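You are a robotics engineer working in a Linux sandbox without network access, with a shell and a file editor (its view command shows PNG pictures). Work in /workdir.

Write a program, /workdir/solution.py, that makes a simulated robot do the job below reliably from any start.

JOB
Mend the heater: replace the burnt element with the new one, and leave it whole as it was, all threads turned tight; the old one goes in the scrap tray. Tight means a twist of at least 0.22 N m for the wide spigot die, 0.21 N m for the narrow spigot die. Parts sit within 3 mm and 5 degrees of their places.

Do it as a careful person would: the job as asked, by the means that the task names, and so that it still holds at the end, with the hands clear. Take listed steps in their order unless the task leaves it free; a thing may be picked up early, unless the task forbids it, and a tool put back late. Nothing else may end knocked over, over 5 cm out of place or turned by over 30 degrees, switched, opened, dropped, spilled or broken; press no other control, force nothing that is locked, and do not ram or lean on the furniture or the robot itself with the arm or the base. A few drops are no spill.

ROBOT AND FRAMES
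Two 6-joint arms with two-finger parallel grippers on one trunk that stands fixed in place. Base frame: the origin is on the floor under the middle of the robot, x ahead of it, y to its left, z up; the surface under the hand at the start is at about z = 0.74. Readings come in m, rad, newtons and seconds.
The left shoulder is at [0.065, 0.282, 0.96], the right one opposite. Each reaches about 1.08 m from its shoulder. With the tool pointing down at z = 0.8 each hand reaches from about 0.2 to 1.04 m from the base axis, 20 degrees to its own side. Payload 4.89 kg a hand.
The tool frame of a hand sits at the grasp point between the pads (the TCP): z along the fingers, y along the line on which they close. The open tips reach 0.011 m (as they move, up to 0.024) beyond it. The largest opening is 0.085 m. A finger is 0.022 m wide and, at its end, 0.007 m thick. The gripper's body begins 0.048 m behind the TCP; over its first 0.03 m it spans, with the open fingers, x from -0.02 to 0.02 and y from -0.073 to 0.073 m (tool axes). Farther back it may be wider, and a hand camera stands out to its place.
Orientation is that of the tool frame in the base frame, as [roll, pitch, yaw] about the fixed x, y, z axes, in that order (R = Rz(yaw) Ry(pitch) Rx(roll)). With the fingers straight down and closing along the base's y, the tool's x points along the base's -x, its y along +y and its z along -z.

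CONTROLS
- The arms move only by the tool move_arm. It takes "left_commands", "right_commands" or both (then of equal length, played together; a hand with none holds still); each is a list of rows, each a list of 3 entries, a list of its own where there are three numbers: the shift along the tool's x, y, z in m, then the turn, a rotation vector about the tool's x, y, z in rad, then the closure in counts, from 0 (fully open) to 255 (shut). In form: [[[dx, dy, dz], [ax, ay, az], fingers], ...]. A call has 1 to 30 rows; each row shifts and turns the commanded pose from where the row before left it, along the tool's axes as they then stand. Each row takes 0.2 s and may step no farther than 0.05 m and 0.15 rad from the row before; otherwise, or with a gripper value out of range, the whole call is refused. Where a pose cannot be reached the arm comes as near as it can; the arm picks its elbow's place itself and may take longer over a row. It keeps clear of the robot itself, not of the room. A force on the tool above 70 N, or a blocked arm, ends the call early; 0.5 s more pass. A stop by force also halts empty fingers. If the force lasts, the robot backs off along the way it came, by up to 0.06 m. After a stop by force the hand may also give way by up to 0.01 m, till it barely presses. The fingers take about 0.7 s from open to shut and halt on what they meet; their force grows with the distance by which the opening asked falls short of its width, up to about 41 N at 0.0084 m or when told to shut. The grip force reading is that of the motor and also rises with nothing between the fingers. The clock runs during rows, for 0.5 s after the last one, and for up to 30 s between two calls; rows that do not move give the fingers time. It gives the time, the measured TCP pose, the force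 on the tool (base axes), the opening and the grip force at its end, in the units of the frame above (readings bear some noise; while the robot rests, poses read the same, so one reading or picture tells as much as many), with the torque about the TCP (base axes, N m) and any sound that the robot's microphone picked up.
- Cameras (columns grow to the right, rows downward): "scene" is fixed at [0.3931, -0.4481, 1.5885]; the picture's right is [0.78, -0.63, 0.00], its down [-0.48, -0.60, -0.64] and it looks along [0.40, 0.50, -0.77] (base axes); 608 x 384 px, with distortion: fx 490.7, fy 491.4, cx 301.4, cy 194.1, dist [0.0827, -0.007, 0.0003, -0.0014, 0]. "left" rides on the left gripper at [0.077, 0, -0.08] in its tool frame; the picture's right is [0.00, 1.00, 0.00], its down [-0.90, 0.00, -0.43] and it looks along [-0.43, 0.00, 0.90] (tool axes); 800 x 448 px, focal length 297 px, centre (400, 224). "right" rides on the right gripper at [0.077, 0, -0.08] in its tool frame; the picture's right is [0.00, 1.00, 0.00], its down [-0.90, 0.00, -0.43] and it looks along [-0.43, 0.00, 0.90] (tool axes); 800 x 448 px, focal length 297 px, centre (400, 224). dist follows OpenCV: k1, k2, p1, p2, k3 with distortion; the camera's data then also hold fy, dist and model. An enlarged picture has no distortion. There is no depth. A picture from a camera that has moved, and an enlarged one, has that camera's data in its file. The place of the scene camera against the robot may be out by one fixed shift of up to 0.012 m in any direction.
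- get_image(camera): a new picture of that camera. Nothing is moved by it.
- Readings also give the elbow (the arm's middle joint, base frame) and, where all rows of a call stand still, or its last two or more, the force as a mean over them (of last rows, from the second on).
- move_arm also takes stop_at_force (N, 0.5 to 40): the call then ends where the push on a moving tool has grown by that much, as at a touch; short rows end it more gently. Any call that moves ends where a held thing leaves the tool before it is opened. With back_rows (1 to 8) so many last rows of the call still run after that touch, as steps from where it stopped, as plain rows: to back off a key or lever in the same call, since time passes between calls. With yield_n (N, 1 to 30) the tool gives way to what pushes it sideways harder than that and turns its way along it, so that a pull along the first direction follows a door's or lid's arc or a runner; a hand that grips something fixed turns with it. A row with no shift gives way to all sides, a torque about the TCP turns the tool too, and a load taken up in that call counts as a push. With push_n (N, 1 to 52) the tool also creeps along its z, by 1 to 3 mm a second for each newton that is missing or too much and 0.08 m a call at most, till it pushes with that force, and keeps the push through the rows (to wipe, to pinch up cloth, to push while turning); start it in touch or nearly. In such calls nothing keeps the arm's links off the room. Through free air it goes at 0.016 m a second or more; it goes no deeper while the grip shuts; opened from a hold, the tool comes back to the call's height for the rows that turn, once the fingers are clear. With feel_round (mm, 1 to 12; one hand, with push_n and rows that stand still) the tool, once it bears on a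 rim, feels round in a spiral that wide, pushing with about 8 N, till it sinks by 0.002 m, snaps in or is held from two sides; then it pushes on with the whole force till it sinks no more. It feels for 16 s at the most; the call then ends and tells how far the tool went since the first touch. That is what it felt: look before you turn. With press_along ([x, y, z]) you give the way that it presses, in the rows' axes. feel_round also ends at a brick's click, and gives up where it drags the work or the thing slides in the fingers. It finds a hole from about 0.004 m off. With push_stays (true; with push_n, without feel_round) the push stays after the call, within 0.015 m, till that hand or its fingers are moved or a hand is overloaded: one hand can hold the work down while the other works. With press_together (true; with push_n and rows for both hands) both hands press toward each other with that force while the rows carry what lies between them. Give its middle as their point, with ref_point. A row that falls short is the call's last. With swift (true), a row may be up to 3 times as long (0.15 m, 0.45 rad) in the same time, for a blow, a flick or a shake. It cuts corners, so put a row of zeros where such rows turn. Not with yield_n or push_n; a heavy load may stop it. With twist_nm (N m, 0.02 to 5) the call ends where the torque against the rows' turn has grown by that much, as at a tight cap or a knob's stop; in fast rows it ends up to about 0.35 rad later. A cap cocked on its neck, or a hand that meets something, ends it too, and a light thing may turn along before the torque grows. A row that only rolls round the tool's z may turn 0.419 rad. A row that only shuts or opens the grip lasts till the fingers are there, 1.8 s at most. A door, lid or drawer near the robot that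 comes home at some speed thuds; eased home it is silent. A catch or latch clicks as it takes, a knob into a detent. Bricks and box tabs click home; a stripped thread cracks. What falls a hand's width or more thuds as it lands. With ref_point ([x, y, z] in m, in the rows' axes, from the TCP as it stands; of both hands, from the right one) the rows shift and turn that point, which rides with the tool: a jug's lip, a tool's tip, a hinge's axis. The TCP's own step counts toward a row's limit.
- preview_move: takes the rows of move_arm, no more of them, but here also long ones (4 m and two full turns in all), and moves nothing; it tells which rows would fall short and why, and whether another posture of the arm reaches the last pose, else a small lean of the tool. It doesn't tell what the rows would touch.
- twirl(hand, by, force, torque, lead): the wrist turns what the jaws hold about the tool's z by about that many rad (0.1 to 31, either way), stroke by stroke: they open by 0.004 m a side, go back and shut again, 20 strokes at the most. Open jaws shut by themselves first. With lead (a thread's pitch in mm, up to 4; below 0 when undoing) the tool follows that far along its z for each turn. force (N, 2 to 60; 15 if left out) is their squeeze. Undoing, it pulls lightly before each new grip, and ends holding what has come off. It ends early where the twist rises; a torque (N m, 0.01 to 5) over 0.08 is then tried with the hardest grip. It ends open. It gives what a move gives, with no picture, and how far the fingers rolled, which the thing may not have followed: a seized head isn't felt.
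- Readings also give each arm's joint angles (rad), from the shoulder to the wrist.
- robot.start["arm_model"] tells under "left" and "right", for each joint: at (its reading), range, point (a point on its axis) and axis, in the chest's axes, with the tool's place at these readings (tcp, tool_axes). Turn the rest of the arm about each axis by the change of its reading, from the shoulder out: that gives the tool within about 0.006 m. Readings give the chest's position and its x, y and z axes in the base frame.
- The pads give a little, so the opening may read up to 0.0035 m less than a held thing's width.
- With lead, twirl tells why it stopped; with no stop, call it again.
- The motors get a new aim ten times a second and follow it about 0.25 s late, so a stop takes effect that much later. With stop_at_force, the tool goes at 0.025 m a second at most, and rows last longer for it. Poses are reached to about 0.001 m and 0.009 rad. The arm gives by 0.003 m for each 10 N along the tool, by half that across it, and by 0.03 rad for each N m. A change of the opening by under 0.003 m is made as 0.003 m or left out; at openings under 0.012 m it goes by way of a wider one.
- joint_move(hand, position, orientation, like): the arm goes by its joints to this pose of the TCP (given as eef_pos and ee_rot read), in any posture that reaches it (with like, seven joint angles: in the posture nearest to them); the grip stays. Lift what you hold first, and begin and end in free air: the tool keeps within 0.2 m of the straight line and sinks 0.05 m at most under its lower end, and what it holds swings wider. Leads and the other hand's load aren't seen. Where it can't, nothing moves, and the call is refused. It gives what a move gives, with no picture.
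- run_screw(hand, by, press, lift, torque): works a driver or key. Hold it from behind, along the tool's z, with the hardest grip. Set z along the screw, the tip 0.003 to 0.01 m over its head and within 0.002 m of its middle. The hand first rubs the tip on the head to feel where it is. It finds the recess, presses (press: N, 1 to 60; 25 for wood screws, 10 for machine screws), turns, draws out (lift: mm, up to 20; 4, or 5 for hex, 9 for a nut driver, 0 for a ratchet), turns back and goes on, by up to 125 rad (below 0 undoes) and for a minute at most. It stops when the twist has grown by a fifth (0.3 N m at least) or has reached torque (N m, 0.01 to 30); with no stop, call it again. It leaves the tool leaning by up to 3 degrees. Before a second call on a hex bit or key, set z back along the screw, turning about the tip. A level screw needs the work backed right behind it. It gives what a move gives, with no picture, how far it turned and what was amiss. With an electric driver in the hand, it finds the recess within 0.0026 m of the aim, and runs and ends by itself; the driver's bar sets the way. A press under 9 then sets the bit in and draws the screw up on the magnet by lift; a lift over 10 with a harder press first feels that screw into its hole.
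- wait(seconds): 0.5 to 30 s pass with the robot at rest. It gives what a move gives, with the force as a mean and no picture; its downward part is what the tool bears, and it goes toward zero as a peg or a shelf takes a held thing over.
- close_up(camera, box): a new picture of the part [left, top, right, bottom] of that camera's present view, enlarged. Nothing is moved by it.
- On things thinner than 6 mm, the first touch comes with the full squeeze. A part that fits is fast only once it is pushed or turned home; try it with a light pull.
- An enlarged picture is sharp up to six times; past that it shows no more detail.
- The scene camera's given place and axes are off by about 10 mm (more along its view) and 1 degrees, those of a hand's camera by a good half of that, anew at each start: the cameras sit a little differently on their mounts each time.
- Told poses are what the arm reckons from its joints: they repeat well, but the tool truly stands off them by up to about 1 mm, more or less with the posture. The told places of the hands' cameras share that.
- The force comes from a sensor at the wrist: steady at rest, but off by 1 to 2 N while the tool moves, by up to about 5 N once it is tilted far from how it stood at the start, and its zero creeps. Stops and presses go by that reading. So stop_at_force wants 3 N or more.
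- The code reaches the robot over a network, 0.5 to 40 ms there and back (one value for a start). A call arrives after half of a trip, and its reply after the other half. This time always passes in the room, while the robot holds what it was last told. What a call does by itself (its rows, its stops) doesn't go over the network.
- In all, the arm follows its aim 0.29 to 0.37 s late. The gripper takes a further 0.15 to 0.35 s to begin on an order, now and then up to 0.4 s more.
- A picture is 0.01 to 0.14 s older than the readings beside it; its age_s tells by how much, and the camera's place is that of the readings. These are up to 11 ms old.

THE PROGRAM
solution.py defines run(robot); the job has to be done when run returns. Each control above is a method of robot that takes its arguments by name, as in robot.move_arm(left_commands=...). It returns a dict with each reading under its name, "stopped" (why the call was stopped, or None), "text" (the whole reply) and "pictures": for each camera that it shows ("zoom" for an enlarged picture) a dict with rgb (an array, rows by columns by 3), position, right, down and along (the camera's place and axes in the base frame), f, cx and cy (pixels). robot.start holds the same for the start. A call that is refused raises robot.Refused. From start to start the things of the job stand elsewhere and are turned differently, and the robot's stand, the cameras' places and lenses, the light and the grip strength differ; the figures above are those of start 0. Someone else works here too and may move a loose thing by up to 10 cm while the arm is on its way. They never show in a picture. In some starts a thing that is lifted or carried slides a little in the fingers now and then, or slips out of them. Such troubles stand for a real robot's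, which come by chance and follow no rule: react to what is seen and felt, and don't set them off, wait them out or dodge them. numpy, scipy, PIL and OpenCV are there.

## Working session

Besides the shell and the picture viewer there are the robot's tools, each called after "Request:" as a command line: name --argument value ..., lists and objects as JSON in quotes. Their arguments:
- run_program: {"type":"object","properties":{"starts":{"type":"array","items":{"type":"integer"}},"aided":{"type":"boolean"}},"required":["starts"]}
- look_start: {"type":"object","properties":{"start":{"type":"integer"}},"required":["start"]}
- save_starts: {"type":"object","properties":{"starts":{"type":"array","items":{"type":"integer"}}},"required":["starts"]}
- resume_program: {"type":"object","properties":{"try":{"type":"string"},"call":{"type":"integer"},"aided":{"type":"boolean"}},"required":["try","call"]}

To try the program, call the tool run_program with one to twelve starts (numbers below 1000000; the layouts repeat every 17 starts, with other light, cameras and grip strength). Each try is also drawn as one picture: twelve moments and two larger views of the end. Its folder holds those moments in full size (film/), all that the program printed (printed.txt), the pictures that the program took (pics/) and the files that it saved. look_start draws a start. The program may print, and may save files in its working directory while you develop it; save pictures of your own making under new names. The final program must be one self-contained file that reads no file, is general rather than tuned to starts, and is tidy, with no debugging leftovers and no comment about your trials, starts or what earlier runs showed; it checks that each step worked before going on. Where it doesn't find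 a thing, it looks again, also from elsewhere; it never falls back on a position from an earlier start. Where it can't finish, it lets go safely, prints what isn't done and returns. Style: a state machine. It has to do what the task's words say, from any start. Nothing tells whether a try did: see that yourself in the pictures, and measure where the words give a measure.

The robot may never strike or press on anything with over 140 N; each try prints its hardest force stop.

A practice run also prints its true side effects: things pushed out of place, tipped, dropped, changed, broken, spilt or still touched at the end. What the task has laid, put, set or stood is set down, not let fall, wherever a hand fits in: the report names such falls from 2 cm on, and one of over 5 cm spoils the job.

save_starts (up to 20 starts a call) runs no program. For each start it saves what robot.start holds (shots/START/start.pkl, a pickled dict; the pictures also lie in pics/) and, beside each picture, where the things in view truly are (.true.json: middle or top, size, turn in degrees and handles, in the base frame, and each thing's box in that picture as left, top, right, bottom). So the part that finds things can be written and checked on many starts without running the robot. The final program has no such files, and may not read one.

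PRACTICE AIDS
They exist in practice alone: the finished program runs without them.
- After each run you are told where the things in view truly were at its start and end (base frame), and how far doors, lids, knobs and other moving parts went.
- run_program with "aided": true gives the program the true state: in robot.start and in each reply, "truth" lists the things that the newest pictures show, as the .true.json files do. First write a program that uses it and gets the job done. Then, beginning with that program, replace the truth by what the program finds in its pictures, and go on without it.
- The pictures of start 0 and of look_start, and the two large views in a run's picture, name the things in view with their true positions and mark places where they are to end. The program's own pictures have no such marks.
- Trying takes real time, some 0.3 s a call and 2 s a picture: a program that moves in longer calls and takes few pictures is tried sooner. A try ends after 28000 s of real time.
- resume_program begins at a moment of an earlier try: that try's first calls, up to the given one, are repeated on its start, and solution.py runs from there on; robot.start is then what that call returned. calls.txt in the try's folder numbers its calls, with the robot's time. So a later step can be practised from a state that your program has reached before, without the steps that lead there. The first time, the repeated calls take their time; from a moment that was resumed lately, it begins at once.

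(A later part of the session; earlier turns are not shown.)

```bash
cd /workdir/dev; sed -n 1,330p p6_job.py
```

```text
# ---------------------------------------------------------------- the job

THREAD_PITCH = 1.25 * MM
THREAD_TURNS = 4
TIGHT_TWIST = 0.33
PAD_GIVE = 0.6 * MM
HOLD_DOWN_FORCE = 38
CLIP_FORCE = 52
CLEAR_HEIGHT = TABLE_LEVEL + 0.13
MOST_TROUBLES = 25
MOST_MOVES = 60

State = enum.Enum("State", "SURVEY CALIBRATE FIND_LEAFLET TAKE_STOCK CHOOSE PLAN SIGHT AIM TAKE UNSCREW UNCLIP "
                           "LIFT SET_DOWN SEAT SCREW TIGHTEN CLIP VERIFY CHECK RECOVER GIVE_UP END")
Goal = enum.Enum("Goal", "MAT TRAY HEATER")


class Job:
    """The state machine. Each state is a method that returns the next state or raises Trouble.

    One part at a time is taken to a goal: the mat, the scrap tray or its seat on the heater.
    """

    def __init__(self, robot):
        self.left, self.right = self.arms = [Arm(robot, "left"), Arm(robot, "right")]
        self.bench = Bench(self.arms)
        self.arm = self.right
        self.part = self.goal = self.grasp = self.place = None
        self.sighted = False
        self.moves = 0
        self.troubles = []
        self.zero = self.zero_twist = 0.0

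    def run(self, state=State.SURVEY):
        while state is not State.END:
            note_state(self, state)  #DEV
            try:
                state = getattr(self, state.name.lower())()
            except (Trouble, self.arm.robot.Refused) as trouble:
                print(f"{state.name}: {trouble}")
                self.troubles.append(self.grasp and self.manner(self.arm, self.grasp))
                state = State.RECOVER if len(self.troubles) < MOST_TROUBLES else State.GIVE_UP

    # -- looking

    def other(self, arm):
        return self.left if arm is self.right else self.right

    def send_to_rest(self, arm):
        if distance(arm.tool, arm.rest) > 0.03:
            self.bench.travel(arm, arm.rest)

    def go(self, arm, goal):
        self.send_to_rest(self.other(arm))
        self.bench.travel(arm, goal)

    def look_from(self, arm, tool, target, points=None):
        """Takes a picture from this tool pose or, if that cannot be had, from one drawn back."""
        self.send_to_rest(self.other(arm))
        self.bench.travel(arm, self.bench.vantage(arm, tool, target))
        return arm.picture(points)

    def look_closely(self, arm, thing, T, tool):
        """Two enlarged views, side by side, from above a thing at pose T, with the yaw of the tool pose."""
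        corners = thing.corners(T)
        low, high = corners.min(0), corners.max(0)
        top = np.array([*(low + high)[:2] / 2, high[2]])
        above = pose(top + Z * (0.045 + 0.3 * np.linalg.norm(high - low)), facing_down(lean_and_yaw(tool)[1]))
        aside = above[:3, 1] * math.copysign(0.04, above[:3, 1] @ (arm.pivots[0] - top))
        return [self.look_from(arm, moved(above, shift), top, corners) for shift in (aside, 0)]

    def measure(self, arm, thing, tool):
        """Measures a loose thing where it should be. If it is not there, it counts as lost."""
        fit = self.bench.fit_loose(self.look_closely(arm, thing, thing.pose, tool), thing, thing.pose)
        if fit:
            thing.find(fit.pose)
        else:
            thing.lose()
        return fit is not None

    def measure_heater(self, arm, tool):
        bench, heater = self.bench, self.bench.heater
        view = self.look_from(arm, tool, np.array([*tool[:2, 3], heater.pose[2, 3]]), heater.corners())
        guess = flat_pose(*heater.pose[:2, 3], arm.heater_level, heading(heater.pose))
        fit = (bench.fit([view], heater, (guess, IN_FIXTURE), reach=3 * MM)
               or bench.spot([view], heater, guess[:3, 3], 0.03, IN_FIXTURE))
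        if fit is None:
            raise Trouble("the heater does not look as it should")
        bench.update_heater(fit.pose)

    def sightings(self, thing):
        """Looks for a loose thing, first where it was lost, then all over the bench; yields what may be it."""
        bench = self.bench
        spots = list(apply(bench.heater.pose, [(-0.25, -0.03, 0), (-0.25, -0.17, 0), (0, 0.1, 0), (0.25, -0.03, 0),
                                               (-0.25, 0.14, 0), (0.25, 0.14, 0), (0, -0.12, 0)]))
        was_lost = thing.last_pose is not None
        if was_lost:
            spots.insert(0, thing.corners(thing.last_pose).mean(0))
        for x, y, _ in spots:
            spot, views = np.array([x, y, bench.mat_level]), []
            arm = min(self.arms, key=lambda a: np.linalg.norm(a.pivots[0] - spot) - 0.1 * (a is self.arm))
            for yaw in np.radians((0, 80, -80)):
                try:
                    views.append(self.look_from(arm, pose(spot + Z * 0.18, facing_down(yaw)), spot))
                except Trouble:
                    continue
                yield arm, bench.spot(views[-1:], thing, spot, 0.22)
            if was_lost and views and thing in bench.parts:
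                yield arm, bench.spot(views, thing, spot, 0.1, lies=thing.tumbles())

    def hunt(self, thing):
        """Finds a loose thing: each sighting gets a close look, till one leaves no doubt."""
        best = None
        for arm, fit in self.sightings(thing):
            try:
                fit = fit and self.bench.fit_loose(self.look_closely(arm, thing, fit.pose, arm.tool), thing, fit.pose)
            except Trouble:
                continue
            if fit and (best is None or fit.quality > best.quality):
                best = fit
            if best and best.quality > SURE_FIT:
                break
        if best is None:
            raise Trouble(f"the {thing.name} is not to be found")
        thing.find(best.pose)

    # -- getting to know the bench

    def survey(self):
        """Finds the heater. The board lies round it, and the leaflet stands behind the board."""
        bench, heater = self.bench, self.bench.heater
        level = TABLE_LEVEL + BOARD_THICKNESS + FIXTURE_HEIGHT
        for view in self.overviews():
            fit = bench.spot([view], heater, (0.75, 0, level), 0.4, ROUGH)
            if fit is None:
                continue
            centre = fit.pose[:3, 3]
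            over = pose((centre[0] - 0.08, centre[1], 1.06), DOWN)
            view = self.look_from(self.right, over, centre, apply(fit.pose, heater.shape.corners * 1.3))
            fit = bench.spot([view], heater, (*centre[:2], level), 0.04, ROUGH)
            if fit:
                bench.update_heater(flat_pose(*fit.pose[:2, 3], level, heading(fit.pose)))
                behind = flat_pose(0, BOARD[0, 1] - 0.015, TABLE_LEVEL - level, -math.pi / 2)
                bench.leaflet.pose = heater.pose @ behind
                return State.CALIBRATE
        raise Trouble("the heater is not to be found")

    def overviews(self):
        for arm in self.arms[::-1]:
            yield arm.picture()
        for arm, x, y in ((self.right, 0.65, -0.1), (self.left, 0.72, 0.15), (self.right, 0.5, 0)):
            self.go(arm, pose((x, y, 1.08), rot(Y, -0.2) @ DOWN))
            yield arm.picture()

    def calibrate(self):
        """Finds how each hand's camera really sits, from views of the heater and a touch on it."""
        for arm in self.arms:
            if arm.heater_level is None:
                self.calibrate_arm(arm)
        return State.FIND_LEAFLET

    def calibrate_arm(self, arm):
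        bench, heater = self.bench, self.bench.heater
        arm.set_gap(GAPS[-1])
        views, sightings = [], []
        for along, yaw, height in ((0, 90, 95), (-0.045, 0, 140), (0.045, 0, 95), (0, 0, 52), (0, -90, 75)):
            target = apply(heater.pose, (along, 0, 0.03))
            tool = pose(target + Z * height * MM, facing_down(math.radians(yaw)))
            view = self.look_from(arm, tool, target, heater.corners())
            fit = bench.spot([view], heater, heater.pose[:3, 3], 0.03, ROUGH)
            if fit:
                views.append(bench.view_for(view, heater))
                sightings.append(view.project(heater.corners(fit.pose)))
        if len(views) < 3:
            raise Trouble(f"the {arm.side} camera does not make out the heater")
        T, _ = reconcile(heater, views, sightings)
        bench.update_heater(T)
        level = self.feel_heater_level(arm)
        bench.update_heater(moved(T, Z * (level - T[2, 3])))
        T, mount_error = reconcile(heater, views, sightings)
        for view in views:
            view.camera = view.told @ mount_error
        fit = Fit(heater.shape, T, views, IN_FIXTURE, 2 * MM, mount_spread=MOUNT)
        note_calibration(arm, views, heater, fit)  #DEV
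        if fit.quality < GOOD_FIT:
            raise Trouble(f"the views of the {arm.side} camera disagree")
        arm.mount_error, arm.heater_level = fit.mount_error, level
        bench.update_heater(fit.pose)

    def feel_heater_level(self, arm):
        expected = fingertips_on(self.bench.shield if arm is self.right else self.bench.narrow, 0)
        arm.bear_down(7, self.touch(arm, expected))
        level = self.bench.heater.pose[2, 3] + arm.position[2] - expected[2, 3] + PAD_GIVE
        arm.shift(Z * 0.02)
        return level

    def touch(self, arm, tool):
        """Comes down with shut fingers till they bear near this pose. Returns the force's zero."""
        over = moved(tool, Z * 0.014)
        if arm.position[2] < over[2, 3]:
            arm.shift(Z * (over[2, 3] - arm.position[2]))
        arm.set_gap(0)
        self.bench.travel(arm, over)
        arm.settle(over)
        zero = arm.force[2]
        if not arm.lower(tool[2, 3] - 0.012, 0.024):
            raise Trouble(f"the {arm.side} hand has felt nothing")
        return zero

    def find_leaflet(self):
        """Measures where the leaflet stands, since the hands must keep off it."""
        bench, arm, leaflet = self.bench, self.right, self.bench.leaflet
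        foot, back = leaflet.pose[:3, 3], heading(leaflet.pose)
        leaflet.yaws = (back - 0.14, back + 0.14)
        for aside in (-0.04, 0.04, -0.12):
            self.go(arm, pose((foot[0] - 0.24, foot[1] + aside, 1.05), rot(Y, -0.55) @ DOWN))
            fit = bench.spot([arm.picture()], leaflet, foot, 0.1, ROUGH)
            if fit:
                leaflet.find(flat_pose(*fit.pose[:2, 3], foot[2], heading(fit.pose)))
                break
        return State.TAKE_STOCK

    def take_stock(self):
        for thing in [self.bench.tray] + self.bench.parts:
            if thing.pose is None:
                self.hunt(thing)
        return State.CHOOSE

    # -- choosing a move

    def choose(self):
        """Parts come off from the top down and go on from the bottom up; strays are cleared away first."""
        bench = self.bench
        to_do = [part for part in bench.parts if not part.finished]
        self.moves += 1
        if self.moves > MOST_MOVES:
            return State.GIVE_UP
        if not to_do:
            return State.CHECK
        self.sighted = False
        for part in to_do:
            if not part.mounted and bench.is_on_seat(part, part.pose, part.stands_proud):
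                bench.mark(part, mounted=True)
                if part is to_do[0] and part is not bench.burnt:
                    self.part, self.goal = part, Goal.HEATER
                    return State.PLAN if part.threaded else State.CLIP if part is bench.shield else State.VERIFY
        strays = [part for part in to_do if not part.mounted and not bench.lies_well(part)]
        in_the_way = [part for part in to_do if part.mounted] + sorted(strays, key=lambda part: part is self.part)
        self.part = in_the_way[-1] if in_the_way else to_do[0]
        self.goal = Goal.TRAY if self.part is bench.burnt else Goal.MAT if in_the_way else Goal.HEATER
        return State.PLAN

    def destinations(self):
        """Goals with their places: the part's own goal, and failing that the mat."""
        bench, part = self.bench, self.part
        if self.goal is not Goal.MAT:
            yield self.goal, bench.tray_spots(part) if self.goal is Goal.TRAY else [bench.seat_of(part)]
        for lie in part.lies():
            yield Goal.MAT, list(bench.free_spots(part, lie))

    def manner(self, arm, grasp):
        return self.part, arm, grasp.lean, grasp.yaw

    def suits(self, arm, grasp, goal):
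        """Whether the part can be taken in this way, for what is then to be done with it."""
        bench, part = self.bench, self.part
        if part.threaded and grasp.lean and (part.mounted or goal is Goal.HEATER):
            return False
        if part is bench.shield and part.mounted:
            helping = apply(hold_down_pose(bench.heater), arm.body(0).points)
            if clearance(helping, arm.body(grasp.opening).solids_at(part.pose @ grasp.tool)) < 0.012:
                return False
        return bench.can_work(arm, part, part.pose, grasp)

    def plan(self):
        """Chooses a hand, a grasp and a place that all go together; what has failed twice comes later."""
        bench, part = self.bench, self.part

        def cost(option):
            arm, grasp = option
            return grasp.cost + 25 * (arm.side != part.side) + 50 * (self.troubles.count(self.manner(arm, grasp)) // 2)

        options = sorted(itertools.product(self.arms, part.grasps), key=cost)
        for goal, places in self.destinations():
            for arm, grasp in options:
                for place in places if self.suits(arm, grasp, goal) else ():
                    if bench.can_work(arm, part, place, grasp):
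                        self.sighted &= arm is self.arm
                        self.arm, self.grasp, self.goal, self.place = arm, grasp, goal, place
                        return State.AIM if self.sighted or goal is Goal.MAT else State.SIGHT
        raise Trouble(f"no hand can take the {part.name}")

    def sight(self):
        """Looks at the place while the hand is still empty."""
        bench, arm = self.bench, self.arm
        arm.set_gap(GAPS[-1])
        tool = moved(bench.lifted(self.part, self.place) @ self.grasp.tool, Z * 0.02)
        if self.goal is Goal.HEATER:
            self.measure_heater(arm, tool)
        elif not self.measure(arm, bench.tray, pose(rotation=DOWN)):
            return State.TAKE_STOCK
        self.sighted = True
        return State.PLAN

    # -- taking a part

    def aim(self):
        """A last look at the part before the fingers go round it."""
        arm, part = self.arm, self.part
        arm.set_gap(self.grasp.opening)
        tool = part.pose @ self.grasp.tool
        if part.mounted:
            self.measure_heater(arm, moved(tool, Z * 0.05))
        elif not self.measure(arm, part, tool):
            return State.TAKE_STOCK
        return State.TAKE if self.suits(arm, self.grasp, self.goal) else State.CHOOSE

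    def take(self):
        bench, arm, part, grasp = self.bench, self.arm, self.part, self.grasp
        tool = part.pose @ grasp.tool
        before = tool @ pose(-Z * grasp.backing)
        bench.travel(arm, before)
        arm.settle(before)
        if arm.approach(tool[:3, 3], 0.004) and distance(arm.tool, tool) > 3 * MM:
            raise Trouble(f"the fingers have met something on their way to the {part.name}")
        arm.settle(tool)
        self.grip_at(0)
        if abs(arm.gap - grasp.width) > 4 * MM:
```

```bash
cd /workdir/dev; sed -n 330,630p p6_job.py; cat harness.py
```

```text
        if abs(arm.gap - grasp.width) > 4 * MM:
            raise Trouble(f"the fingers have not got the {part.name}")
        if not part.mounted:
            tries = (part.pose, LEVEL), (part.pose, ASKEW)
            fit = bench.fit([arm.picture(part.corners())], part, *tries, reach=5 * MM, pivot=grasp.tool)
            if fit is None or distance(fit.pose @ grasp.tool, tool) > 6 * MM:
                raise Trouble(f"the {part.name} does not sit right in the fingers")
            part.pose = fit.pose
        arm.grip = inverse(arm.tool) @ part.pose
        if part.mounted and part.threaded:
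            return State.SCREW if self.goal is Goal.HEATER else State.UNSCREW
        return State.UNCLIP if part.mounted and part is bench.shield else State.LIFT

    def grip_at(self, gap):
        """Notes what the wrist's sensor reads with free fingers, then closes them."""
        self.zero, self.zero_twist = self.arm.force[2], self.arm.torque[2]
        self.arm.set_gap(gap)

    def stroke_back(self, direction, axis, gap, room=2 * math.pi):
        """Opens, winds the wrist back to make room for a stroke in this direction, and grips again."""
        arm = self.arm
        arm.set_gap(self.grasp.width + 0.01)
        back = min(arm.room_to_roll(-direction), room - arm.room_to_roll(direction))
        if back > 0:
            arm.roll(-direction * back)
        arm.settle(pose((*axis[:2], arm.position[2]), facing_down(lean_and_yaw(arm.tool)[1])))
        self.grip_at(gap)

    def comes_free(self):
        """Tries a light pull; if more than the part's own weight hangs on, gives way again."""
        arm = self.arm
        arm.shift(Z * 3.5 * MM, step=1.5 * MM)
        note('free?', self.zero - arm.force[2])  #DEV
        if self.zero - arm.force[2] < 3.6:
            return True
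        arm.shift(-Z * 3.5 * MM, step=1.5 * MM)
        return False

    def unscrew(self):
        arm, part = self.arm, self.part
        turns = 0
        for _ in range(9):
            stroke = arm.room_to_roll(-1)
            if arm.roll(-stroke, THREAD_PITCH):
                raise Trouble(f"the {part.name} does not turn")
            turns += stroke / (2 * math.pi)
            if (turns > THREAD_TURNS + 0.1 or not part.fastened) and self.comes_free():
                return State.LIFT
            self.stroke_back(-1, part.pose[:3, 3], 0)
        raise Trouble(f"the {part.name} does not come off its thread")

    def unclip(self):
        """One hand holds the heater down beside the shield while the other pulls the shield off."""
        arm, helper = self.arm, self.other(self.arm)
        helper.bear_down(HOLD_DOWN_FORCE, self.touch(helper, hold_down_pose(self.bench.heater)))
        start = arm.position[2]
        for _ in range(18):
            arm.shift(Z * 2 * MM, step=1 * MM)
            note('pull', arm.position, arm.force, arm.gap, arm.text)  #DEV
            if arm.position[2] > start + 7 * MM and self.zero - arm.force[2] < 3:
                break
        else:
            raise Trouble("the heat shield does not come off")
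        helper.shift(Z * 0.04, step=8 * MM)
        self.send_to_rest(helper)
        return State.LIFT

    def lift(self):
        bench, arm, part = self.bench, self.arm, self.part
        if not self.comes_free():
            raise Trouble(f"the {part.name} is stuck")
        level = bench.carry_level(part, part.pose)
        arm.held = part
        bench.mark(part, mounted=False)
        self.raise_to(level)
        if not self.see_grip():
            raise Trouble(f"the {part.name} cannot be made out in the fingers")
        self.raise_to(level)
        return State.SEAT if self.goal is Goal.HEATER else State.SET_DOWN

    def raise_to(self, level):
        arm = self.arm
        rise = level - self.part.corners(arm.tool @ arm.grip)[:, 2].min()
        if rise > 1.5 * MM:
            arm.shift(Z * rise, step=8 * MM)

    def see_grip(self):
        """Sees how the part sits in the fingers by now. Returns whether it could be made out."""
        bench, arm, part = self.bench, self.arm, self.part
        guess, pivot = arm.tool @ arm.grip, inverse(arm.grip)
        views = [arm.picture(part.corners(guess))]
        fit = bench.fit(views, part, (guess, IN_GRIP), (guess, SLID), reach=3 * MM, pivot=pivot)
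        if fit is None or fit.quality < 0.55:
            slides = [(arm.tool @ slide @ arm.grip, SLID) for slide in slides_in_fingers()]
            fit = bench.fit(views, part, (guess, IN_GRIP), *slides, pivot=pivot)
        if fit:
            arm.grip = inverse(arm.tool) @ fit.pose
        return fit is not None

    # -- putting a part

    def carry_over(self, place):
        """Brings the part over a place. Returns whether it could be made out there."""
        arm, over = self.arm, self.bench.lifted(self.part, place)
        self.bench.travel(arm, over @ inverse(arm.grip))
        seen = self.see_grip()
        arm.settle(over @ inverse(arm.grip))
        return seen

    def let_go(self):
        self.arm.let_go(self.grasp.opening)
        self.arm.shift(-self.arm.tool[:3, 2] * self.grasp.backing)

    def set_down(self):
        bench, arm, part = self.bench, self.arm, self.part
        seen = self.carry_over(self.place)
        height = (self.place @ inverse(arm.grip))[2, 3]
        if not arm.lower(height - 0.016, 0.022):
            raise Trouble(f"the {part.name} has met no ground")
        if seen and arm.position[2] > height + 6 * MM:
            bench.no_go += part.shape.solids_at(self.place)
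            raise Trouble(f"something lies under the {part.name}")
        part.pose = self.place
        self.let_go()
        return State.VERIFY

    def seat(self):
        bench, arm, part = self.bench, self.arm, self.part
        place = bench.seat_of(part)
        if part.threaded:
            place = place @ flat_pose(0, 0, 0, heading(arm.tool @ arm.grip))
        if not self.carry_over(place):
            raise Trouble(f"the {part.name} cannot be made out in the fingers")
        if part.threaded and np.abs(apply(arm.grip, [(0, 0, 0), (0, 0, 0.03)])[:, :2]).max() > 1.5 * MM:
            raise Trouble(f"the {part.name} has shifted in the fingers")
        height = (place @ inverse(arm.grip))[2, 3] + part.stands_proud
        arm.lower(height - 3 * MM, 0.03)
        note('seat', (arm.position[2] - height) / MM, arm.force)  #DEV
        if arm.position[2] > height + 1.2 * MM:
            arm.feel_round()
            note('felt', (arm.position[2] - height) / MM, arm.position, arm.force, arm.text)  #DEV
        if arm.position[2] > height + 1.2 * MM:
            raise Trouble(f"the {part.name} does not go onto its seat")
        arm.held = None
        bench.mark(part, mounted=True)
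        if part.threaded:
            return State.SCREW
        self.let_go()
        return State.CLIP if part is bench.shield else State.VERIFY

    def screw(self):
        """Runs the die down its thread, the last half turn slowly, till it begins to bear."""
        arm, part = self.arm, self.part
        arm.shift(-Z * 1 * MM)
        axis, angle, brisk = arm.position.copy(), 0.0, (THREAD_TURNS - 0.5) * 2 * math.pi
        while angle < brisk + 4 * math.pi:
            if arm.room_to_roll(1) < 0.3:
                self.stroke_back(1, axis, self.grasp.width - 2.5 * MM)
            wrist = arm.wrist
            if angle < brisk - 0.2:
                stopped = arm.roll(min(arm.room_to_roll(1), brisk - angle), THREAD_PITCH, twist_nm=0.15)
            else:
                stopped = arm.roll(min(arm.room_to_roll(1), 1.8), THREAD_PITCH, step=0.06, twist_nm=0.1)
            angle += abs(arm.wrist - wrist)
            note('screw', angle, arm.position, arm.force, arm.torque, arm.wrist, arm.text[:60])  #DEV
            if stopped or abs(arm.torque[2] - self.zero_twist) > 0.12:
                self.bench.mark(part, mounted=True, fastened=True)
                return State.TIGHTEN
        raise Trouble(f"the {part.name} does not take its thread")

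    def tighten(self):
        """Grips the die anew, hard, and turns it by small steps till the twist is ample."""
        arm = self.arm
        for _ in range(4):
            self.stroke_back(1, arm.position.copy(), 0, room=1.2)
            for _ in range(40):
                twist = arm.torque[2] - self.zero_twist
                note('tighten', arm.wrist, twist)  #DEV
                if twist > TIGHT_TWIST:
                    self.let_go()
                    return State.VERIFY
                arm.roll(0.028 if twist < 0.24 else 0.014)
        raise Trouble(f"the {self.part.name} does not get tight")

    def clip(self):
        arm = self.arm
        zero = self.touch(arm, fingertips_on(self.part, lean_and_yaw(arm.tool)[1]))
        snapped = arm.bear_down(CLIP_FORCE, zero, until="snap")
        note('clip', snapped, arm.position, arm.force, arm.text)  #DEV
        arm.shift(Z * 0.04, step=8 * MM)
        if not snapped:
            raise Trouble("the heat shield has not snapped home")
        self.bench.mark(self.part, mounted=True, fastened=True)
        return State.VERIFY

    def verify(self):
        """Sees whether the part is where it was meant to go."""
        bench, arm, part = self.bench, self.arm, self.part
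        if self.goal is Goal.HEATER:
            fit = bench.fit(self.look_closely(arm, part, part.pose, arm.tool), part, (part.pose, ON_SEAT))
            if fit is None or not bench.is_on_seat(part, fit.pose):
                if not part.fastened:
                    bench.mark(part, mounted=False)
                    part.lose()
                raise Trouble(f"the {part.name} does not sit on its seat")
            part.finished = True
        elif self.measure(arm, part, arm.tool) and self.goal is Goal.TRAY:
            part.finished = self.measure(arm, bench.tray, arm.tool) and bench.is_in_tray(part)
        return State.TAKE_STOCK

    # -- ending

    def check(self):
        """A last look into the tray and at the whole heater, then the hands withdraw."""
        bench, arm = self.bench, self.right
        arm.set_gap(GAPS[-1])
        if not all(self.measure(arm, thing, arm.rest) for thing in (bench.tray, bench.burnt)):
            return State.TAKE_STOCK
        if not bench.is_in_tray(bench.burnt):
            bench.burnt.finished = False
            return State.CHOOSE
        self.measure_heater(arm, pose(bench.heater.pose[:3, 3] + Z * 0.125, DOWN))
        for arm in self.arms:
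            self.send_to_rest(arm)
        print("The heater is mended.")
        return State.END

    def recover(self):
        """Frees the hands. A part that is still held goes to the mat; one that has fallen is looked for."""
        bench, arm, part = self.bench, self.arm, self.part
        arm.wait()
        if arm.has_lost_part:
            part.pose, arm.held = arm.tool @ arm.grip, None
            part.lose()
        if arm.held:
            part.pose = arm.tool @ arm.grip
            self.raise_to(bench.carry_level(part, part.pose))
            self.grasp, self.goal = self.grasp._replace(tool=inverse(arm.grip)), Goal.MAT
            for _, places in self.destinations():
                for self.place in places:
                    if bench.can_work(arm, part, self.place, self.grasp):
                        return State.SET_DOWN
            return State.GIVE_UP
        self.clear_hands()
        if bench.heater.pose is None:
            return State.SURVEY
        return State.CALIBRATE if any(arm.heater_level is None for arm in self.arms) else State.TAKE_STOCK

    def clear_hands(self):
        if not self.arm.is_shut:
            self.arm.let_go(self.arm.gap + 9 * MM)
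        for arm in (self.other(self.arm), self.arm):
            if arm.position[2] < CLEAR_HEIGHT:
                arm.shift(Z * (CLEAR_HEIGHT - arm.position[2]))

    def give_up(self):
        """Lowers what is held till it bears, lets go and withdraws."""
        try:
            if self.arm.held:
                self.arm.held = None
                self.arm.lower(TABLE_LEVEL, 0.1)
            self.clear_hands()
            for arm in self.arms:
                self.send_to_rest(arm)
        except (Trouble, self.arm.robot.Refused) as trouble:
            print(trouble)
        print("Not done:", ", ".join(part.name for part in self.bench.parts if not part.finished) or "the last check")
        return State.END


def fingertips_on(part, yaw):
    """The tool pose that puts the shut fingertips on the middle of a part's top."""
    return pose(apply(part.pose, Z * (part.size[2] + tip_reach(0))), facing_down(yaw))


def hold_down_pose(heater):
    """The tool pose, slanting away from the shield, that puts a fingertip's edge on the plate beside it."""
    slant = heater.pose[:3, :3] @ rot(Y, math.radians(35)) @ facing_down(math.pi)
    return pose(apply(heater.pose, (-0.014, 0, 0.024)) - slant @ (0.011, 0, tip_reach(0)), slant)


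def reconcile(thing, views, sightings):
    """The thing's pose at its known level, and the camera's mount error, that explain the sightings."""
    spread = np.array((0.02, 0.02, 1e-5, 1e-5, 1e-5, 0.1) + MOUNT)

    def misses(x):
        corners = thing.corners(thing.pose @ nudge(x[:6] * spread[:6]))
        mount_error = nudge(x[6:] * spread[6:])
        return np.concatenate([(view.project(corners, view.told @ mount_error) - seen).ravel() / 10
                               for view, seen in zip(views, sightings)] + [x])

    x = least_squares(misses, np.zeros(12)).x * spread
    return thing.pose @ nudge(x[:6]), nudge(x[6:])


def run(robot):
    Job(robot).run()


# ================================================================ DEV harness
import os, pickle, sys, time, types, io, traceback
np.set_printoptions(precision=4, suppress=True, linewidth=200)
DEV = types.SimpleNamespace(calls=0, t=0.0, pics=0, t0=time.time(), truth=None, fits=[], view=None, robot=None)
SPREADS = {v: k for k, v in list(globals().items()) if isinstance(v, tuple) and len(v) == 6 and k.isupper()}


LOG = open('log.txt', 'a')
say = print


def log(*a):
    say(*a, file=LOG, flush=True)


def print(*a):
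    log('>>>', *a)
    say('[%d]' % DEV.calls, *a, flush=True)


def extra(text):
    return ' | '.join(l for l in text.split('\n') if not l.startswith(('left_', 'right_', 'chest', 'time')) and 'joints allow' not in l)[:260]


def note(tag, *a):
    log('     ', tag, *[extra(x) if isinstance(x, str) else round(float(x), 4) if isinstance(x, float) else x for x in a])


def short(T):
    r = Rotation.from_matrix(T[:3, :3]).as_euler('xyz', degrees=True)
    return '(%.1f %.1f %.1f | %.1f %.1f %.1f)' % (*T[:3, 3] * 1000, *r)


def note_fit(views, thing, guess, spread, fit):
    d = offset(guess, fit.pose) * 1000
    c = views[-1].colour(apply(fit.pose, thing.face))
    ns = [v.picture.get('n') for v in views]
    log('      fit p%s %-13s %-10s q%.2f s%.2f %s d=%s col=%s' % (','.join(map(str, ns)), thing.name, SPREADS.get(tuple(spread)), fit.quality, fit.share, short(fit.pose), d.round(1), None if c is None else c.astype(int)))
    for view in views:
        DEV.fits.append(dict(n=view.picture.get('n'), name=thing.name, guess=guess, spread=spread, pose=fit.pose, q=fit.quality, camera=view.camera, blinds=view.blinds, hand=view.hand, shape=thing.shape.__dict__ if thing.name == 'heater' else None))


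def note_calibration(arm, views, heater, fit):
    log('      calibrated', arm.side, 'q%.2f' % fit.quality, short(fit.pose), (offset(np.eye(4), fit.mount_error) * 1000).round(1))
    for v in views:
        f = Fit(heater.shape, fit.pose, [v], IN_FIXTURE, 2 * MM)
        log('        view', v.picture.get('n'), 'q%.2f' % f.quality, (offset(fit.pose, f.pose) * 1000)[[0, 1, 5]].round(2))


class Saver(pickle.Pickler):
    def persistent_id(self, o):
        if o is DEV.robot: return ('robot', '')
        if isinstance(o, enum.Enum): return ('enum', type(o).__name__ + '.' + o.name)
        if isinstance(o, (type, types.FunctionType)) and globals().get(o.__name__) is o and o.__module__ == __name__: return ('name', o.__name__)


class Loader(pickle.Unpickler):
    def persistent_load(self, p):
        return DEV.robot if p[0] == 'robot' else eval(p[1])


def note_state(job, state):
    log('[%d t%.0f r%.0f] %s %s %s %s' % (DEV.calls, DEV.t, time.time() - DEV.t0, state.name, job.part and job.part.name, job.goal and job.goal.name, job.arm.side))
    try:
        os.makedirs('ck', exist_ok=True)
        with open('ck/%d_%s.pkl' % (DEV.calls, state.name), 'wb') as f:
            Saver(f).dump((job, state, DEV.calls, DEV.pics))
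    except Exception as e:
        log('checkpoint failed', e)
    if 'on_state' in globals(): on_state(job, state)


class Spy:
    def __init__(self, robot):
        self.inner, self.start, self.Refused = robot, robot.start, robot.Refused

    def __getattr__(self, name):
        def call(**kw):
            r = getattr(self.inner, name)(**kw)
            DEV.calls += 1
            DEV.t = r.get('time_s', DEV.t)
            if name not in ('get_image', 'close_up') and (r.get('stopped') or 'heard' in r['text']):
                if 'heard' in r['text'] or not ('stop_at_force' in kw or 'twist_nm' in kw): log('      !! call', DEV.calls, extra(r['text']))
            for p in (r.get('pictures') or {}).values():
                DEV.pics += 1
                p['n'] = DEV.pics
                os.makedirs('v', exist_ok=True)
                cv2.imwrite('v/%03d.png' % DEV.pics, p['rgb'][..., ::-1])
                pickle.dump(({k: v for k, v in p.items() if k != 'rgb'}, r.get('truth')), open('v/%03d.pkl' % DEV.pics, 'wb'))
                if r.get('truth'):
                    things = r['truth']['things'] if isinstance(r['truth'], dict) else r['truth']
                    seen = DEV.truth = DEV.truth or {}
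                    for t in things:
                        now = (t.get('centre'), t['yaw'], t.get('tilt'))
                        if 'centre' in t and seen.get(t['name']) != now: log('      truth', t['name'], *now, t.get('foot_top_z'))
                        seen[t['name']] = now
            return r
        return call


def run(robot):
    DEV.robot = Spy(robot)
    try:
        if RESUME:
            job, state, DEV.calls, DEV.pics = Loader(open(RESUME, 'rb')).load()
            if 'on_resume' in globals(): state = on_resume(job, state) or state
            job.run(state)
        else:
            Job(DEV.robot).run()
    except SystemExit as e:
        log('exit', e)
    except Exception:
        print(traceback.format_exc())
    finally:
        pickle.dump(DEV.fits, open('fits.pkl', 'wb'))
        print('done: calls', DEV.calls, 'sim', DEV.t, 'real %.0f' % (time.time() - DEV.t0))
```

```bash
cd /workdir/dev; cat lib.py showfit.py ck.py ed.py t4.py build.py; head -60 ../runs/015_start2/log.txt
```

```text
import glob, pickle, os, sys
for _f in sorted(glob.glob('/workdir/dev/p[0-9]_*.py')): exec(compile(open(_f).read(), _f, 'exec'))
np.set_printoptions(precision=4, suppress=True, linewidth=160)
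def loadpic(f): return pickle.load(open(f, 'rb'))['pic']
def overlay(view, items, scale=1, reach=0.6e-3):
    im = cv2.resize(view.rgb[..., ::-1], None, fx=scale, fy=scale, interpolation=cv2.INTER_CUBIC).copy()
    for shape, T in items:
        e = Edges(view, shape, T, reach)
        for i in range(e.count):
            ok = e.strength[i] > 0.3 and abs(e.found[i]) < 0.7 + 0.4e-3 * e.scale[i]
            p = ((e.pixels[i] + 0.5) * scale - 0.5) * 8
            cv2.circle(im, (int(p[0]), int(p[1])), 9, (0, 255, 0) if ok else (0, 0, 255), -1, cv2.LINE_AA, 3)
    return im
def rectify(view, T, z, x0, x1, y0, y1, res, grid=5):
    xs = np.arange(x0, x1, res); ys = np.arange(y1, y0, -res)
    P = np.stack([*np.meshgrid(xs, ys), np.full((len(ys), len(xs)), z)], -1) * MM
    im = view.sample(view.project(apply(T, P)), view.rgb)[..., ::-1].copy()
    if grid:
        for x in range(int(math.ceil(x0 / grid)) * grid, int(x1), grid):
            for y in range(int(math.ceil(y0 / grid)) * grid, int(y1), grid):
                cv2.circle(im, (round((x - x0) / res), round((y1 - y) / res)), 1, (0, 0, 255) if x % 10 == 0 and y % 10 == 0 else (255, 0, 0), -1)
            if x % 10 == 0: cv2.putText(im, str(x), (round((x - x0) / res) - 10, 12), 0, 0.4, (0, 255, 255), 1)
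        for y in range(int(math.ceil(y0 / 10)) * 10, int(y1), 10): cv2.putText(im, str(y), (0, round((y1 - y) / res) + 4), 0, 0.4, (0, 255, 255), 1)
    return im
def tile(ims, nc, f):
    h = max(i.shape[0] for i in ims); w = max(i.shape[1] for i in ims)
    ims = [np.pad(i, ((0, h - i.shape[0]), (0, w - i.shape[1]), (0, 0))) for i in ims]
    while len(ims) % nc: ims.append(np.zeros_like(ims[0]))
    cv2.imwrite(f, np.vstack([np.hstack(ims[i:i + nc]) for i in range(0, len(ims), nc)]))
def fingers_old(T, gap):
    s = Shape(); h = gap / 2 / MM
    for k in (1, -1):
        for y0, y1, z0, z1, w in ((h, h + 8, -20, 24, 11), (h + 4, h + 24, -45, 2, 14), (h + 4, 75, -90, -20, 20)):
            s.prism(box(-w, w, min(k * y0, k * y1), max(k * y0, k * y1)), z0, z1)
    return [move_solid(T, p) for p in s.solids]
def report(shape, items):
    """mean signed miss (mm, along image normal) per edge label"""
    acc = {}
    for view, T in items:
        e = Edges(view, shape, T, 1.0e-3)
        if not e.count: continue
        lab = np.array(shape.labels)[e.keep]
        J = np.stack([((view.project(apply(T, e.local + d * 1e-4)) - e.pixels) * e.normals).sum(1) / 0.1 for d in np.eye(3)], 1)
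        for l in set(lab):
            m = (lab == l) & (e.strength > 0.3)
            if m.sum() >= 3:
                j = J[m].mean(0); k = np.abs(j[:2]).argmax()
                acc.setdefault(l, []).append('%s%+.1f(%d%%)' % ('xy'[k], np.median(e.found[m] / J[m, k]), 100 * m.sum() / (lab == l).sum()))
    L = np.array(shape.labels)
    for l in sorted(acc):
        p = shape.points[L == l] * 1000
        if np.linalg.norm(p[0] - p[-1]) > 2.5 * np.linalg.norm(p[0] - p[1]): print(l, p[0].round(0), p[-1].round(0), shape.radii[L == l][0] * 1000 or '', ' '.join(acc[l]))

SHAPES = {'wide die': lambda: die_shape(19.55), 'narrow die': lambda: die_shape(14.55), 'heat shield': shield_shape, 'flat plate': plate_shape,
          'burnt element': element_shape, 'new element': element_shape, 'scrap tray': tray_shape, 'leaflet': leaflet_shape}
def runview(run, n, fit=None):
    pic, truth = pickle.load(open('/workdir/runs/%s/v/%03d.pkl' % (run, n), 'rb'))
    pic['rgb'] = cv2.imread('/workdir/runs/%s/v/%03d.png' % (run, n))[..., ::-1].copy()
    v = View(pic, np.eye(4))
    if fit: v.camera, v.blinds, v.hand = fit['camera'], fit['blinds'], fit['hand']
    return v
def runfits(run, n=None, name=None):
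    return [f for f in pickle.load(open('/workdir/runs/%s/fits.pkl' % run, 'rb')) if n in (None, f['n']) and name in (None, f['name'])]
def shape_of(f):
    if f['shape']:
        s = Shape(); s.__dict__.update(f['shape']); return s
    return SHAPES[f['name']]()
def short(T):
    r = Rotation.from_matrix(T[:3, :3]).as_euler('xyz', degrees=True)
    return '(%.1f %.1f %.1f | %.1f %.1f %.1f)' % (*T[:3, 3] * 1000, *r)
"""showfit.py run out.png ncols scale n[:k] ...   (k-th fit of picture n; default best)"""
from lib import *
run, out, nc, sc = sys.argv[1], sys.argv[2], int(sys.argv[3]), float(sys.argv[4])
ims = []
for a in sys.argv[5:]:
    n, _, k = a.partition(':'); fs = runfits(run, int(n))
    if not fs: v = runview(run, int(n)); ims.append(overlay(v, [], sc)); continue
    f = fs[int(k)] if k else max(fs, key=lambda f: f['q'])
    v = runview(run, int(n), f); im = overlay(v, [(shape_of(f), f['pose'])], sc)
    cv2.putText(im, '%s %s q%.2f' % (a, f['name'], f['q']), (4, 16), 0, 0.5, (0, 255, 255), 1); ims.append(im)
tile(ims, nc, out)
from lib import *
import types, enum
class R:  # stand-in robot
    class Refused(Exception): pass
class Loader(pickle.Unpickler):
    def persistent_load(self, p): return R if p[0] == 'robot' else eval(p[1])
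def load(f): return Loader(open('/workdir/runs/' + f, 'rb')).load()
def sub(f, a, b, n=1):
    f = '/workdir/dev/' + f; s = open(f).read(); assert a in s, (f, a)
    assert n == 0 or s.count(a) == 1, ('ambiguous', f, a)
    open(f, 'w').write(s.replace(a, b))
def between(f, a, b, new):
    f = '/workdir/dev/' + f; s = open(f).read(); i = s.index(a); j = s.index(b, i + 1) if b else len(s)
    open(f, 'w').write(s[:i] + new + s[j:])
from lib import *
import time
note_fit = note = lambda *a: None
class Rb:
    class Refused(Exception): pass
    def __init__(s, n): s.start = pickle.load(open('/workdir/shots/%d/start.pkl' % n, 'rb'))
import json
def make(n):
    job = Job(Rb(n)); b = job.bench
    things = {}
    for f in glob.glob('/workdir/shots/%d/pics/*.true.json' % n):
        for t in json.load(open(f))['things']: things[t['name']] = t
    w = things['wide spigot die']['centre']
    b.update_heater(flat_pose(w[0], w[1], 0.78, math.pi / 2))
    b.leaflet.pose = b.heater.pose @ flat_pose(0, BOARD[0, 1] - 0.015, -0.04, -math.pi / 2)
    t = things['scrap tray']; b.tray.pose = flat_pose(*t['centre'][:2], 0.75, math.radians(t['yaw']))
    t = things['element']; b.new.pose = flat_pose(*t['centre'][:2], 0.75, math.radians(t['yaw'] + 180)) @ pose(-X * 0.0746)
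    return job
if __name__ == '__main__':
  for n in map(int, sys.argv[1:]):
    t0 = time.time(); job = make(n); b = job.bench
    print('start', n, short(b.heater.pose), 'init %.1f' % (time.time() - t0))
    while True:
        t0 = time.time()
        st = job.choose()
        if st is not State.PLAN: break
        try: job.plan()
        except Trouble as e: print('   FAIL', e); break
        p, g = job.part, job.grasp
        print('  ', p.name, job.goal.name, job.arm.side, 'lean', g.lean, 'yaw', g.yaw, 'cost', g.cost, short(job.place), '%.1fs' % (time.time() - t0))
        b.mark(p, job.goal is Goal.HEATER, job.goal is Goal.HEATER)
        if not p.mounted: p.find(job.place)
        p.finished = job.goal is not Goal.MAT
"""build.py final | dev [resume_checkpoint] [extra.py]"""
import glob, sys, re
src = ''.join(open(f).read() for f in sorted(glob.glob('/workdir/dev/p[0-9]_*.py')))
if sys.argv[1] == 'final':
    src = ''.join(l for l in src.splitlines(True) if '#DEV' not in l)
else:
    ck = [a for a in sys.argv[2:] if a.endswith('.pkl')]
    src += '\nRESUME = %r\n' % ('/workdir/' + ck[0] if ck else None) + open('/workdir/dev/harness.py').read()
    for a in sys.argv[2:]:
        if a.endswith('.py'): src += '\n' + open(a).read()
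compile(src, 'solution.py', 'exec')
open('/workdir/solution.py', 'w').write(src)
print(len(src.splitlines()), 'lines')
[0 t0 r0] SURVEY None None right
      truth element [0.84, -0.266, 0.757] 126.0 7 [0.737, 0.776]
      truth flat plate half [0.634, 0.063, 0.799] -90.0 0 [0.794, 0.804]
      truth perforated heat shield [0.634, -0.028, 0.799] -90.0 0 [0.787, 0.81]
      truth wide spigot die [0.634, 0.04, 0.819] -90.0 0 [0.804, 0.834]
      truth narrow spigot die [0.634, 0.106, 0.819] -90.0 0 [0.804, 0.834]
      truth burnt element [0.634, 0.047, 0.796] -90.0 0 [0.784, 0.808]
      truth scrap tray [0.549, -0.203, 0.762] -90.0 0 [0.75, 0.775]
      truth grooved plate half [0.634, 0.041, 0.797] -90.0 0 [0.78, 0.814]
      truth rework kit board [0.644, 0.042, 0.765] -90.0 0 [0.74, 0.789]
      truth rework kit leaflet [0.925, 0.044, 0.873] -88.0 0 [0.74, 1.005]
      fit p1 heater        ROUGH      q0.71 s1.00 (626.7 41.5 775.7 | -0.3 0.1 90.7) d=[ 2.4 -0.7 -4.3 -4.5  2.2 12.1] col=[196 161  88]
      fit p2 heater        ROUGH      q0.78 s1.00 (629.9 43.3 775.8 | 0.1 0.1 90.8) d=[-1.4 -3.2 -4.2  1.3  1.2 13.2] col=[165 136  77]
[4 t7 r9] CALIBRATE None None right
      fit p3 heater        ROUGH      q0.88 s0.94 (637.2 33.0 788.4 | -0.2 -0.5 90.2) d=[-1.5  0.7  8.4 -3.  -8.6  4.2] col=[142 115  68]
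      fit p4 heater        ROUGH      q0.76 s1.00 (626.7 37.0 788.3 | -0.0 0.1 90.2) d=[-1.5  5.2  8.3 -0.8  2.   4.3] col=[160 130  77]
      fit p5 heater        ROUGH      q0.73 s0.99 (626.6 37.0 788.1 | -0.1 0.1 90.2) d=[ 4.5  3.3  8.1 -1.9  1.8  4.1] col=[157 125  68]
      fit p6 heater        ROUGH      q0.19 s0.94 (633.0 33.4 781.4 | -0.4 1.1 86.3) d=[  0.8   2.9   1.4  -6.8  19.9 -14.2] col=[96 74 35]
      fit p6 heater        ROUGH      q0.15 s0.96 (619.8 36.0 785.2 | -0.2 0.4 95.7) d=[ 1.8  2.   5.2 -4.1  7.6 -1.3] col=[95 72 35]
      fit p6 heater        ROUGH      q0.07 s0.87 (607.0 31.5 780.8 | 0.1 0.1 105.3) d=[ 0.7 -1.1  0.8  1.3  2.2 14.4] col=[89 73 35]
      fit p6 heater        ROUGH      q0.06 s0.92 (613.4 55.0 783.2 | -0.0 0.1 99.8) d=[  2.6   0.1   3.2  -0.4   2.  -31.6] col=[92 92 86]
      fit p7 heater        ROUGH      q0.81 s1.00 (630.7 47.3 788.0 | -0.0 0.4 90.2) d=[ 4.8 -0.8  8.  -0.6  7.   3. ] col=[131 103  53]
      calibrated left q0.79 (633.9 40.2 780.0 | 0.0 0.0 90.3) [ 3.1  3.9 10.6  4.1  0.4 -0.4]
        view 3 q0.88 [-0.04 -0.03 -0.04]
        view 4 q0.75 [0.   0.   0.23]
        view 5 q0.73 [0.04 0.01 0.17]
        view 7 q0.81 [-0.06  0.05 -1.51]
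      fit p8 heater        ROUGH      q0.87 s1.00 (631.6 36.1 775.5 | -0.0 -0.2 90.7) d=[ 0.8  0.3 -4.5 -0.1 -3.2 12.8] col=[154 129  79]
      fit p9 heater        ROUGH      q0.72 s1.00 (629.0 42.4 775.2 | 0.2 0.1 90.7) d=[ 1.1 -1.1 -4.8  3.2  1.7 12.7] col=[165 138  82]
      fit p10 heater        ROUGH      q0.68 s1.00 (629.8 42.4 775.2 | 0.1 0.1 90.7) d=[-0.9 -1.9 -4.8  2.4  1.9 12. ] col=[135 108  57]
      fit p10 heater        ROUGH      q0.11 s1.00 (615.8 48.3 779.5 | -0.2 0.6 -87.4) d=[-1.3  0.  -0.5 -3.4 10.5 -5.5] col=[123  96  51]
      fit p10 heater        ROUGH      q0.04 s0.91 (611.0 56.0 777.8 | 0.0 -0.2 104.9) d=[-1.5 -0.5 -2.2  0.5 -2.7  7.1] col=[90 83 48]
      fit p11 heater        ROUGH      q0.71 s0.98 (629.3 42.5 775.3 | 0.1 0.1 90.7) d=[ -1.   -3.4  -4.7   1.4   2.4 -38.7] col=[121  95  45]
      fit p12 heater        ROUGH      q0.79 s1.00 (636.2 44.2 774.8 | -0.0 0.3 90.7) d=[-3.2 -0.3 -5.2 -0.8  5.  11.8] col=[131 103  51]
      calibrated right q0.75 (633.8 40.3 780.0 | 0.0 0.0 90.2) [-1.9  6.  -2.4  0.2 -2.4  8.1]
        view 8 q0.86 [ 0.16 -0.04  0.37]
        view 9 q0.73 [0.01 0.02 0.31]
        view 10 q0.68 [-0.02  0.02 -0.14]
        view 11 q0.72 [-0.03  0.04 -0.01]
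        view 12 q0.80 [-0.11 -0.11 -0.38]
[42 t74 r81] FIND_LEAFLET None None right
      fit p13 leaflet       ROUGH      q0.67 s0.89 (822.8 46.1 736.4 | -0.3 -0.0 0.0) d=[  3.5   1.2  -3.6  -4.7  -0.4 -23.9] col=[49 65 59]
      fit p13 leaflet       ROUGH      q0.97 s0.87 (830.9 40.9 743.7 | 0.1 0.3 2.8) d=[ -0.6  -0.1   3.7   1.9   5.4 -19. ] col=[162 161 159]
[44 t77 r86] TAKE_STOCK None None right
      fit p14 scrap tray    LEVEL      q0.97 s0.64 (549.7 -203.3 749.5 | -0.0 0.0 90.3) d=[ -1.6   3.1  -0.5  -0.1   0.  -17.4] col=[163  87  88]
      fit p15,16 scrap tray    LEVEL      q0.56 s0.94 (550.6 -202.9 749.2 | -0.0 0.0 90.2) d=[ 0.3 -0.8 -0.8 -0.1  0.  -1.7] col=[145  84  87]
      fit p15,16 scrap tray    ASKEW      q0.67 s0.94 (549.8 -203.2 748.4 | 1.1 -1.0 90.9) d=[  0.1  -0.1  -1.1  18.8 -17.7  10.7] col=[145  83  84]
      fit p17 new element   LEVEL      q0.00 s0.54 (810.3 -8.6 750.0 | 0.0 -0.0 -86.8) d=[-0.  -0.6 -0.   0.  -0.  20.4] col=[162 162 160]
      fit p17 new element   ASKEW      q0.01 s0.55 (812.8 -9.1 751.5 | 5.9 0.7 -88.9) d=[  0.6   1.8   1.5 102.3  11.6 -17. ] col=[165 167 163]
      fit p17 new element   LEVEL      q0.02 s0.97 (778.6 -307.6 750.0 | 0.0 0.0 -179.9) d=[ 1.2 -4.  -0.   0.   0.   2.1] col=[114 122 128]
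      fit p17 new element   ASKEW      q0.02 s0.99 (778.5 -308.3 748.4 | -0.0 0.4 -179.7) d=[ 1.4 -3.3 -1.6 -0.9  7.   5.3] col=[114 121 127]
      fit p17 new element   LEVEL      q0.01 s0.72 (812.6 34.4 750.1 | 0.0 0.0 -89.8) d=[ -0.8   3.6   0.1   0.    0.  -31.5] col=[125 117  95]
      fit p17 new element   ASKEW      q0.01 s0.71 (811.1 33.6 752.5 | 4.3 -0.2 -89.3) d=[ -0.    2.2   2.5  75.6  -4.8 -23.8] col=[128 118  96]
      fit p17 new element   LEVEL      q0.01 s0.68 (812.4 21.9 750.0 | -0.0 0.0 -89.6) d=[ -0.3   3.5   0.   -0.    0.  -28.3] col=[147 148 145]
      fit p17 new element   ASKEW      q0.01 s0.67 (811.7 20.9 752.3 | 4.9 0.4 -89.0) d=[  0.6   2.8   2.3  85.9   7.  -18.6] col=[165 167 164]
      fit p17 new element   LEVEL      q0.01 s0.19 (739.8 -216.3 750.0 | -0.0 -0.0 1.5) d=[ 0.2  0.5 -0.  -0.  -0.   1.7] col=[121 129 134]
      fit p17 new element   ASKEW      q0.01 s0.19 (739.8 -216.4 750.0 | -0.1 0.1 1.4) d=[ 0.1  0.5 -0.  -2.4  1.1  1. ] col=[121 129 134]
      fit p17 new element   LEVEL      q0.03 s0.71 (610.5 -95.5 750.0 | 0.0 -0.0 88.0) d=[ 1.3 -3.8  0.   0.  -0.  46.9] col=[122 130 137]
      fit p17 new element   ASKEW      q0.05 s0.69 (610.8 -95.7 751.2 | 0.2 -1.1 88.0) d=[  1.2  -4.2   1.2   3.8 -19.9  48.7] col=[122 130 137]
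      fit p18 new element   LEVEL      q0.49 s1.00 (797.6 -204.0 750.1 | 0.0 -0.0 -56.5) d=[ 3.1 -2.2  0.1  0.  -0.2 29.2] col=[233 235 232]
```

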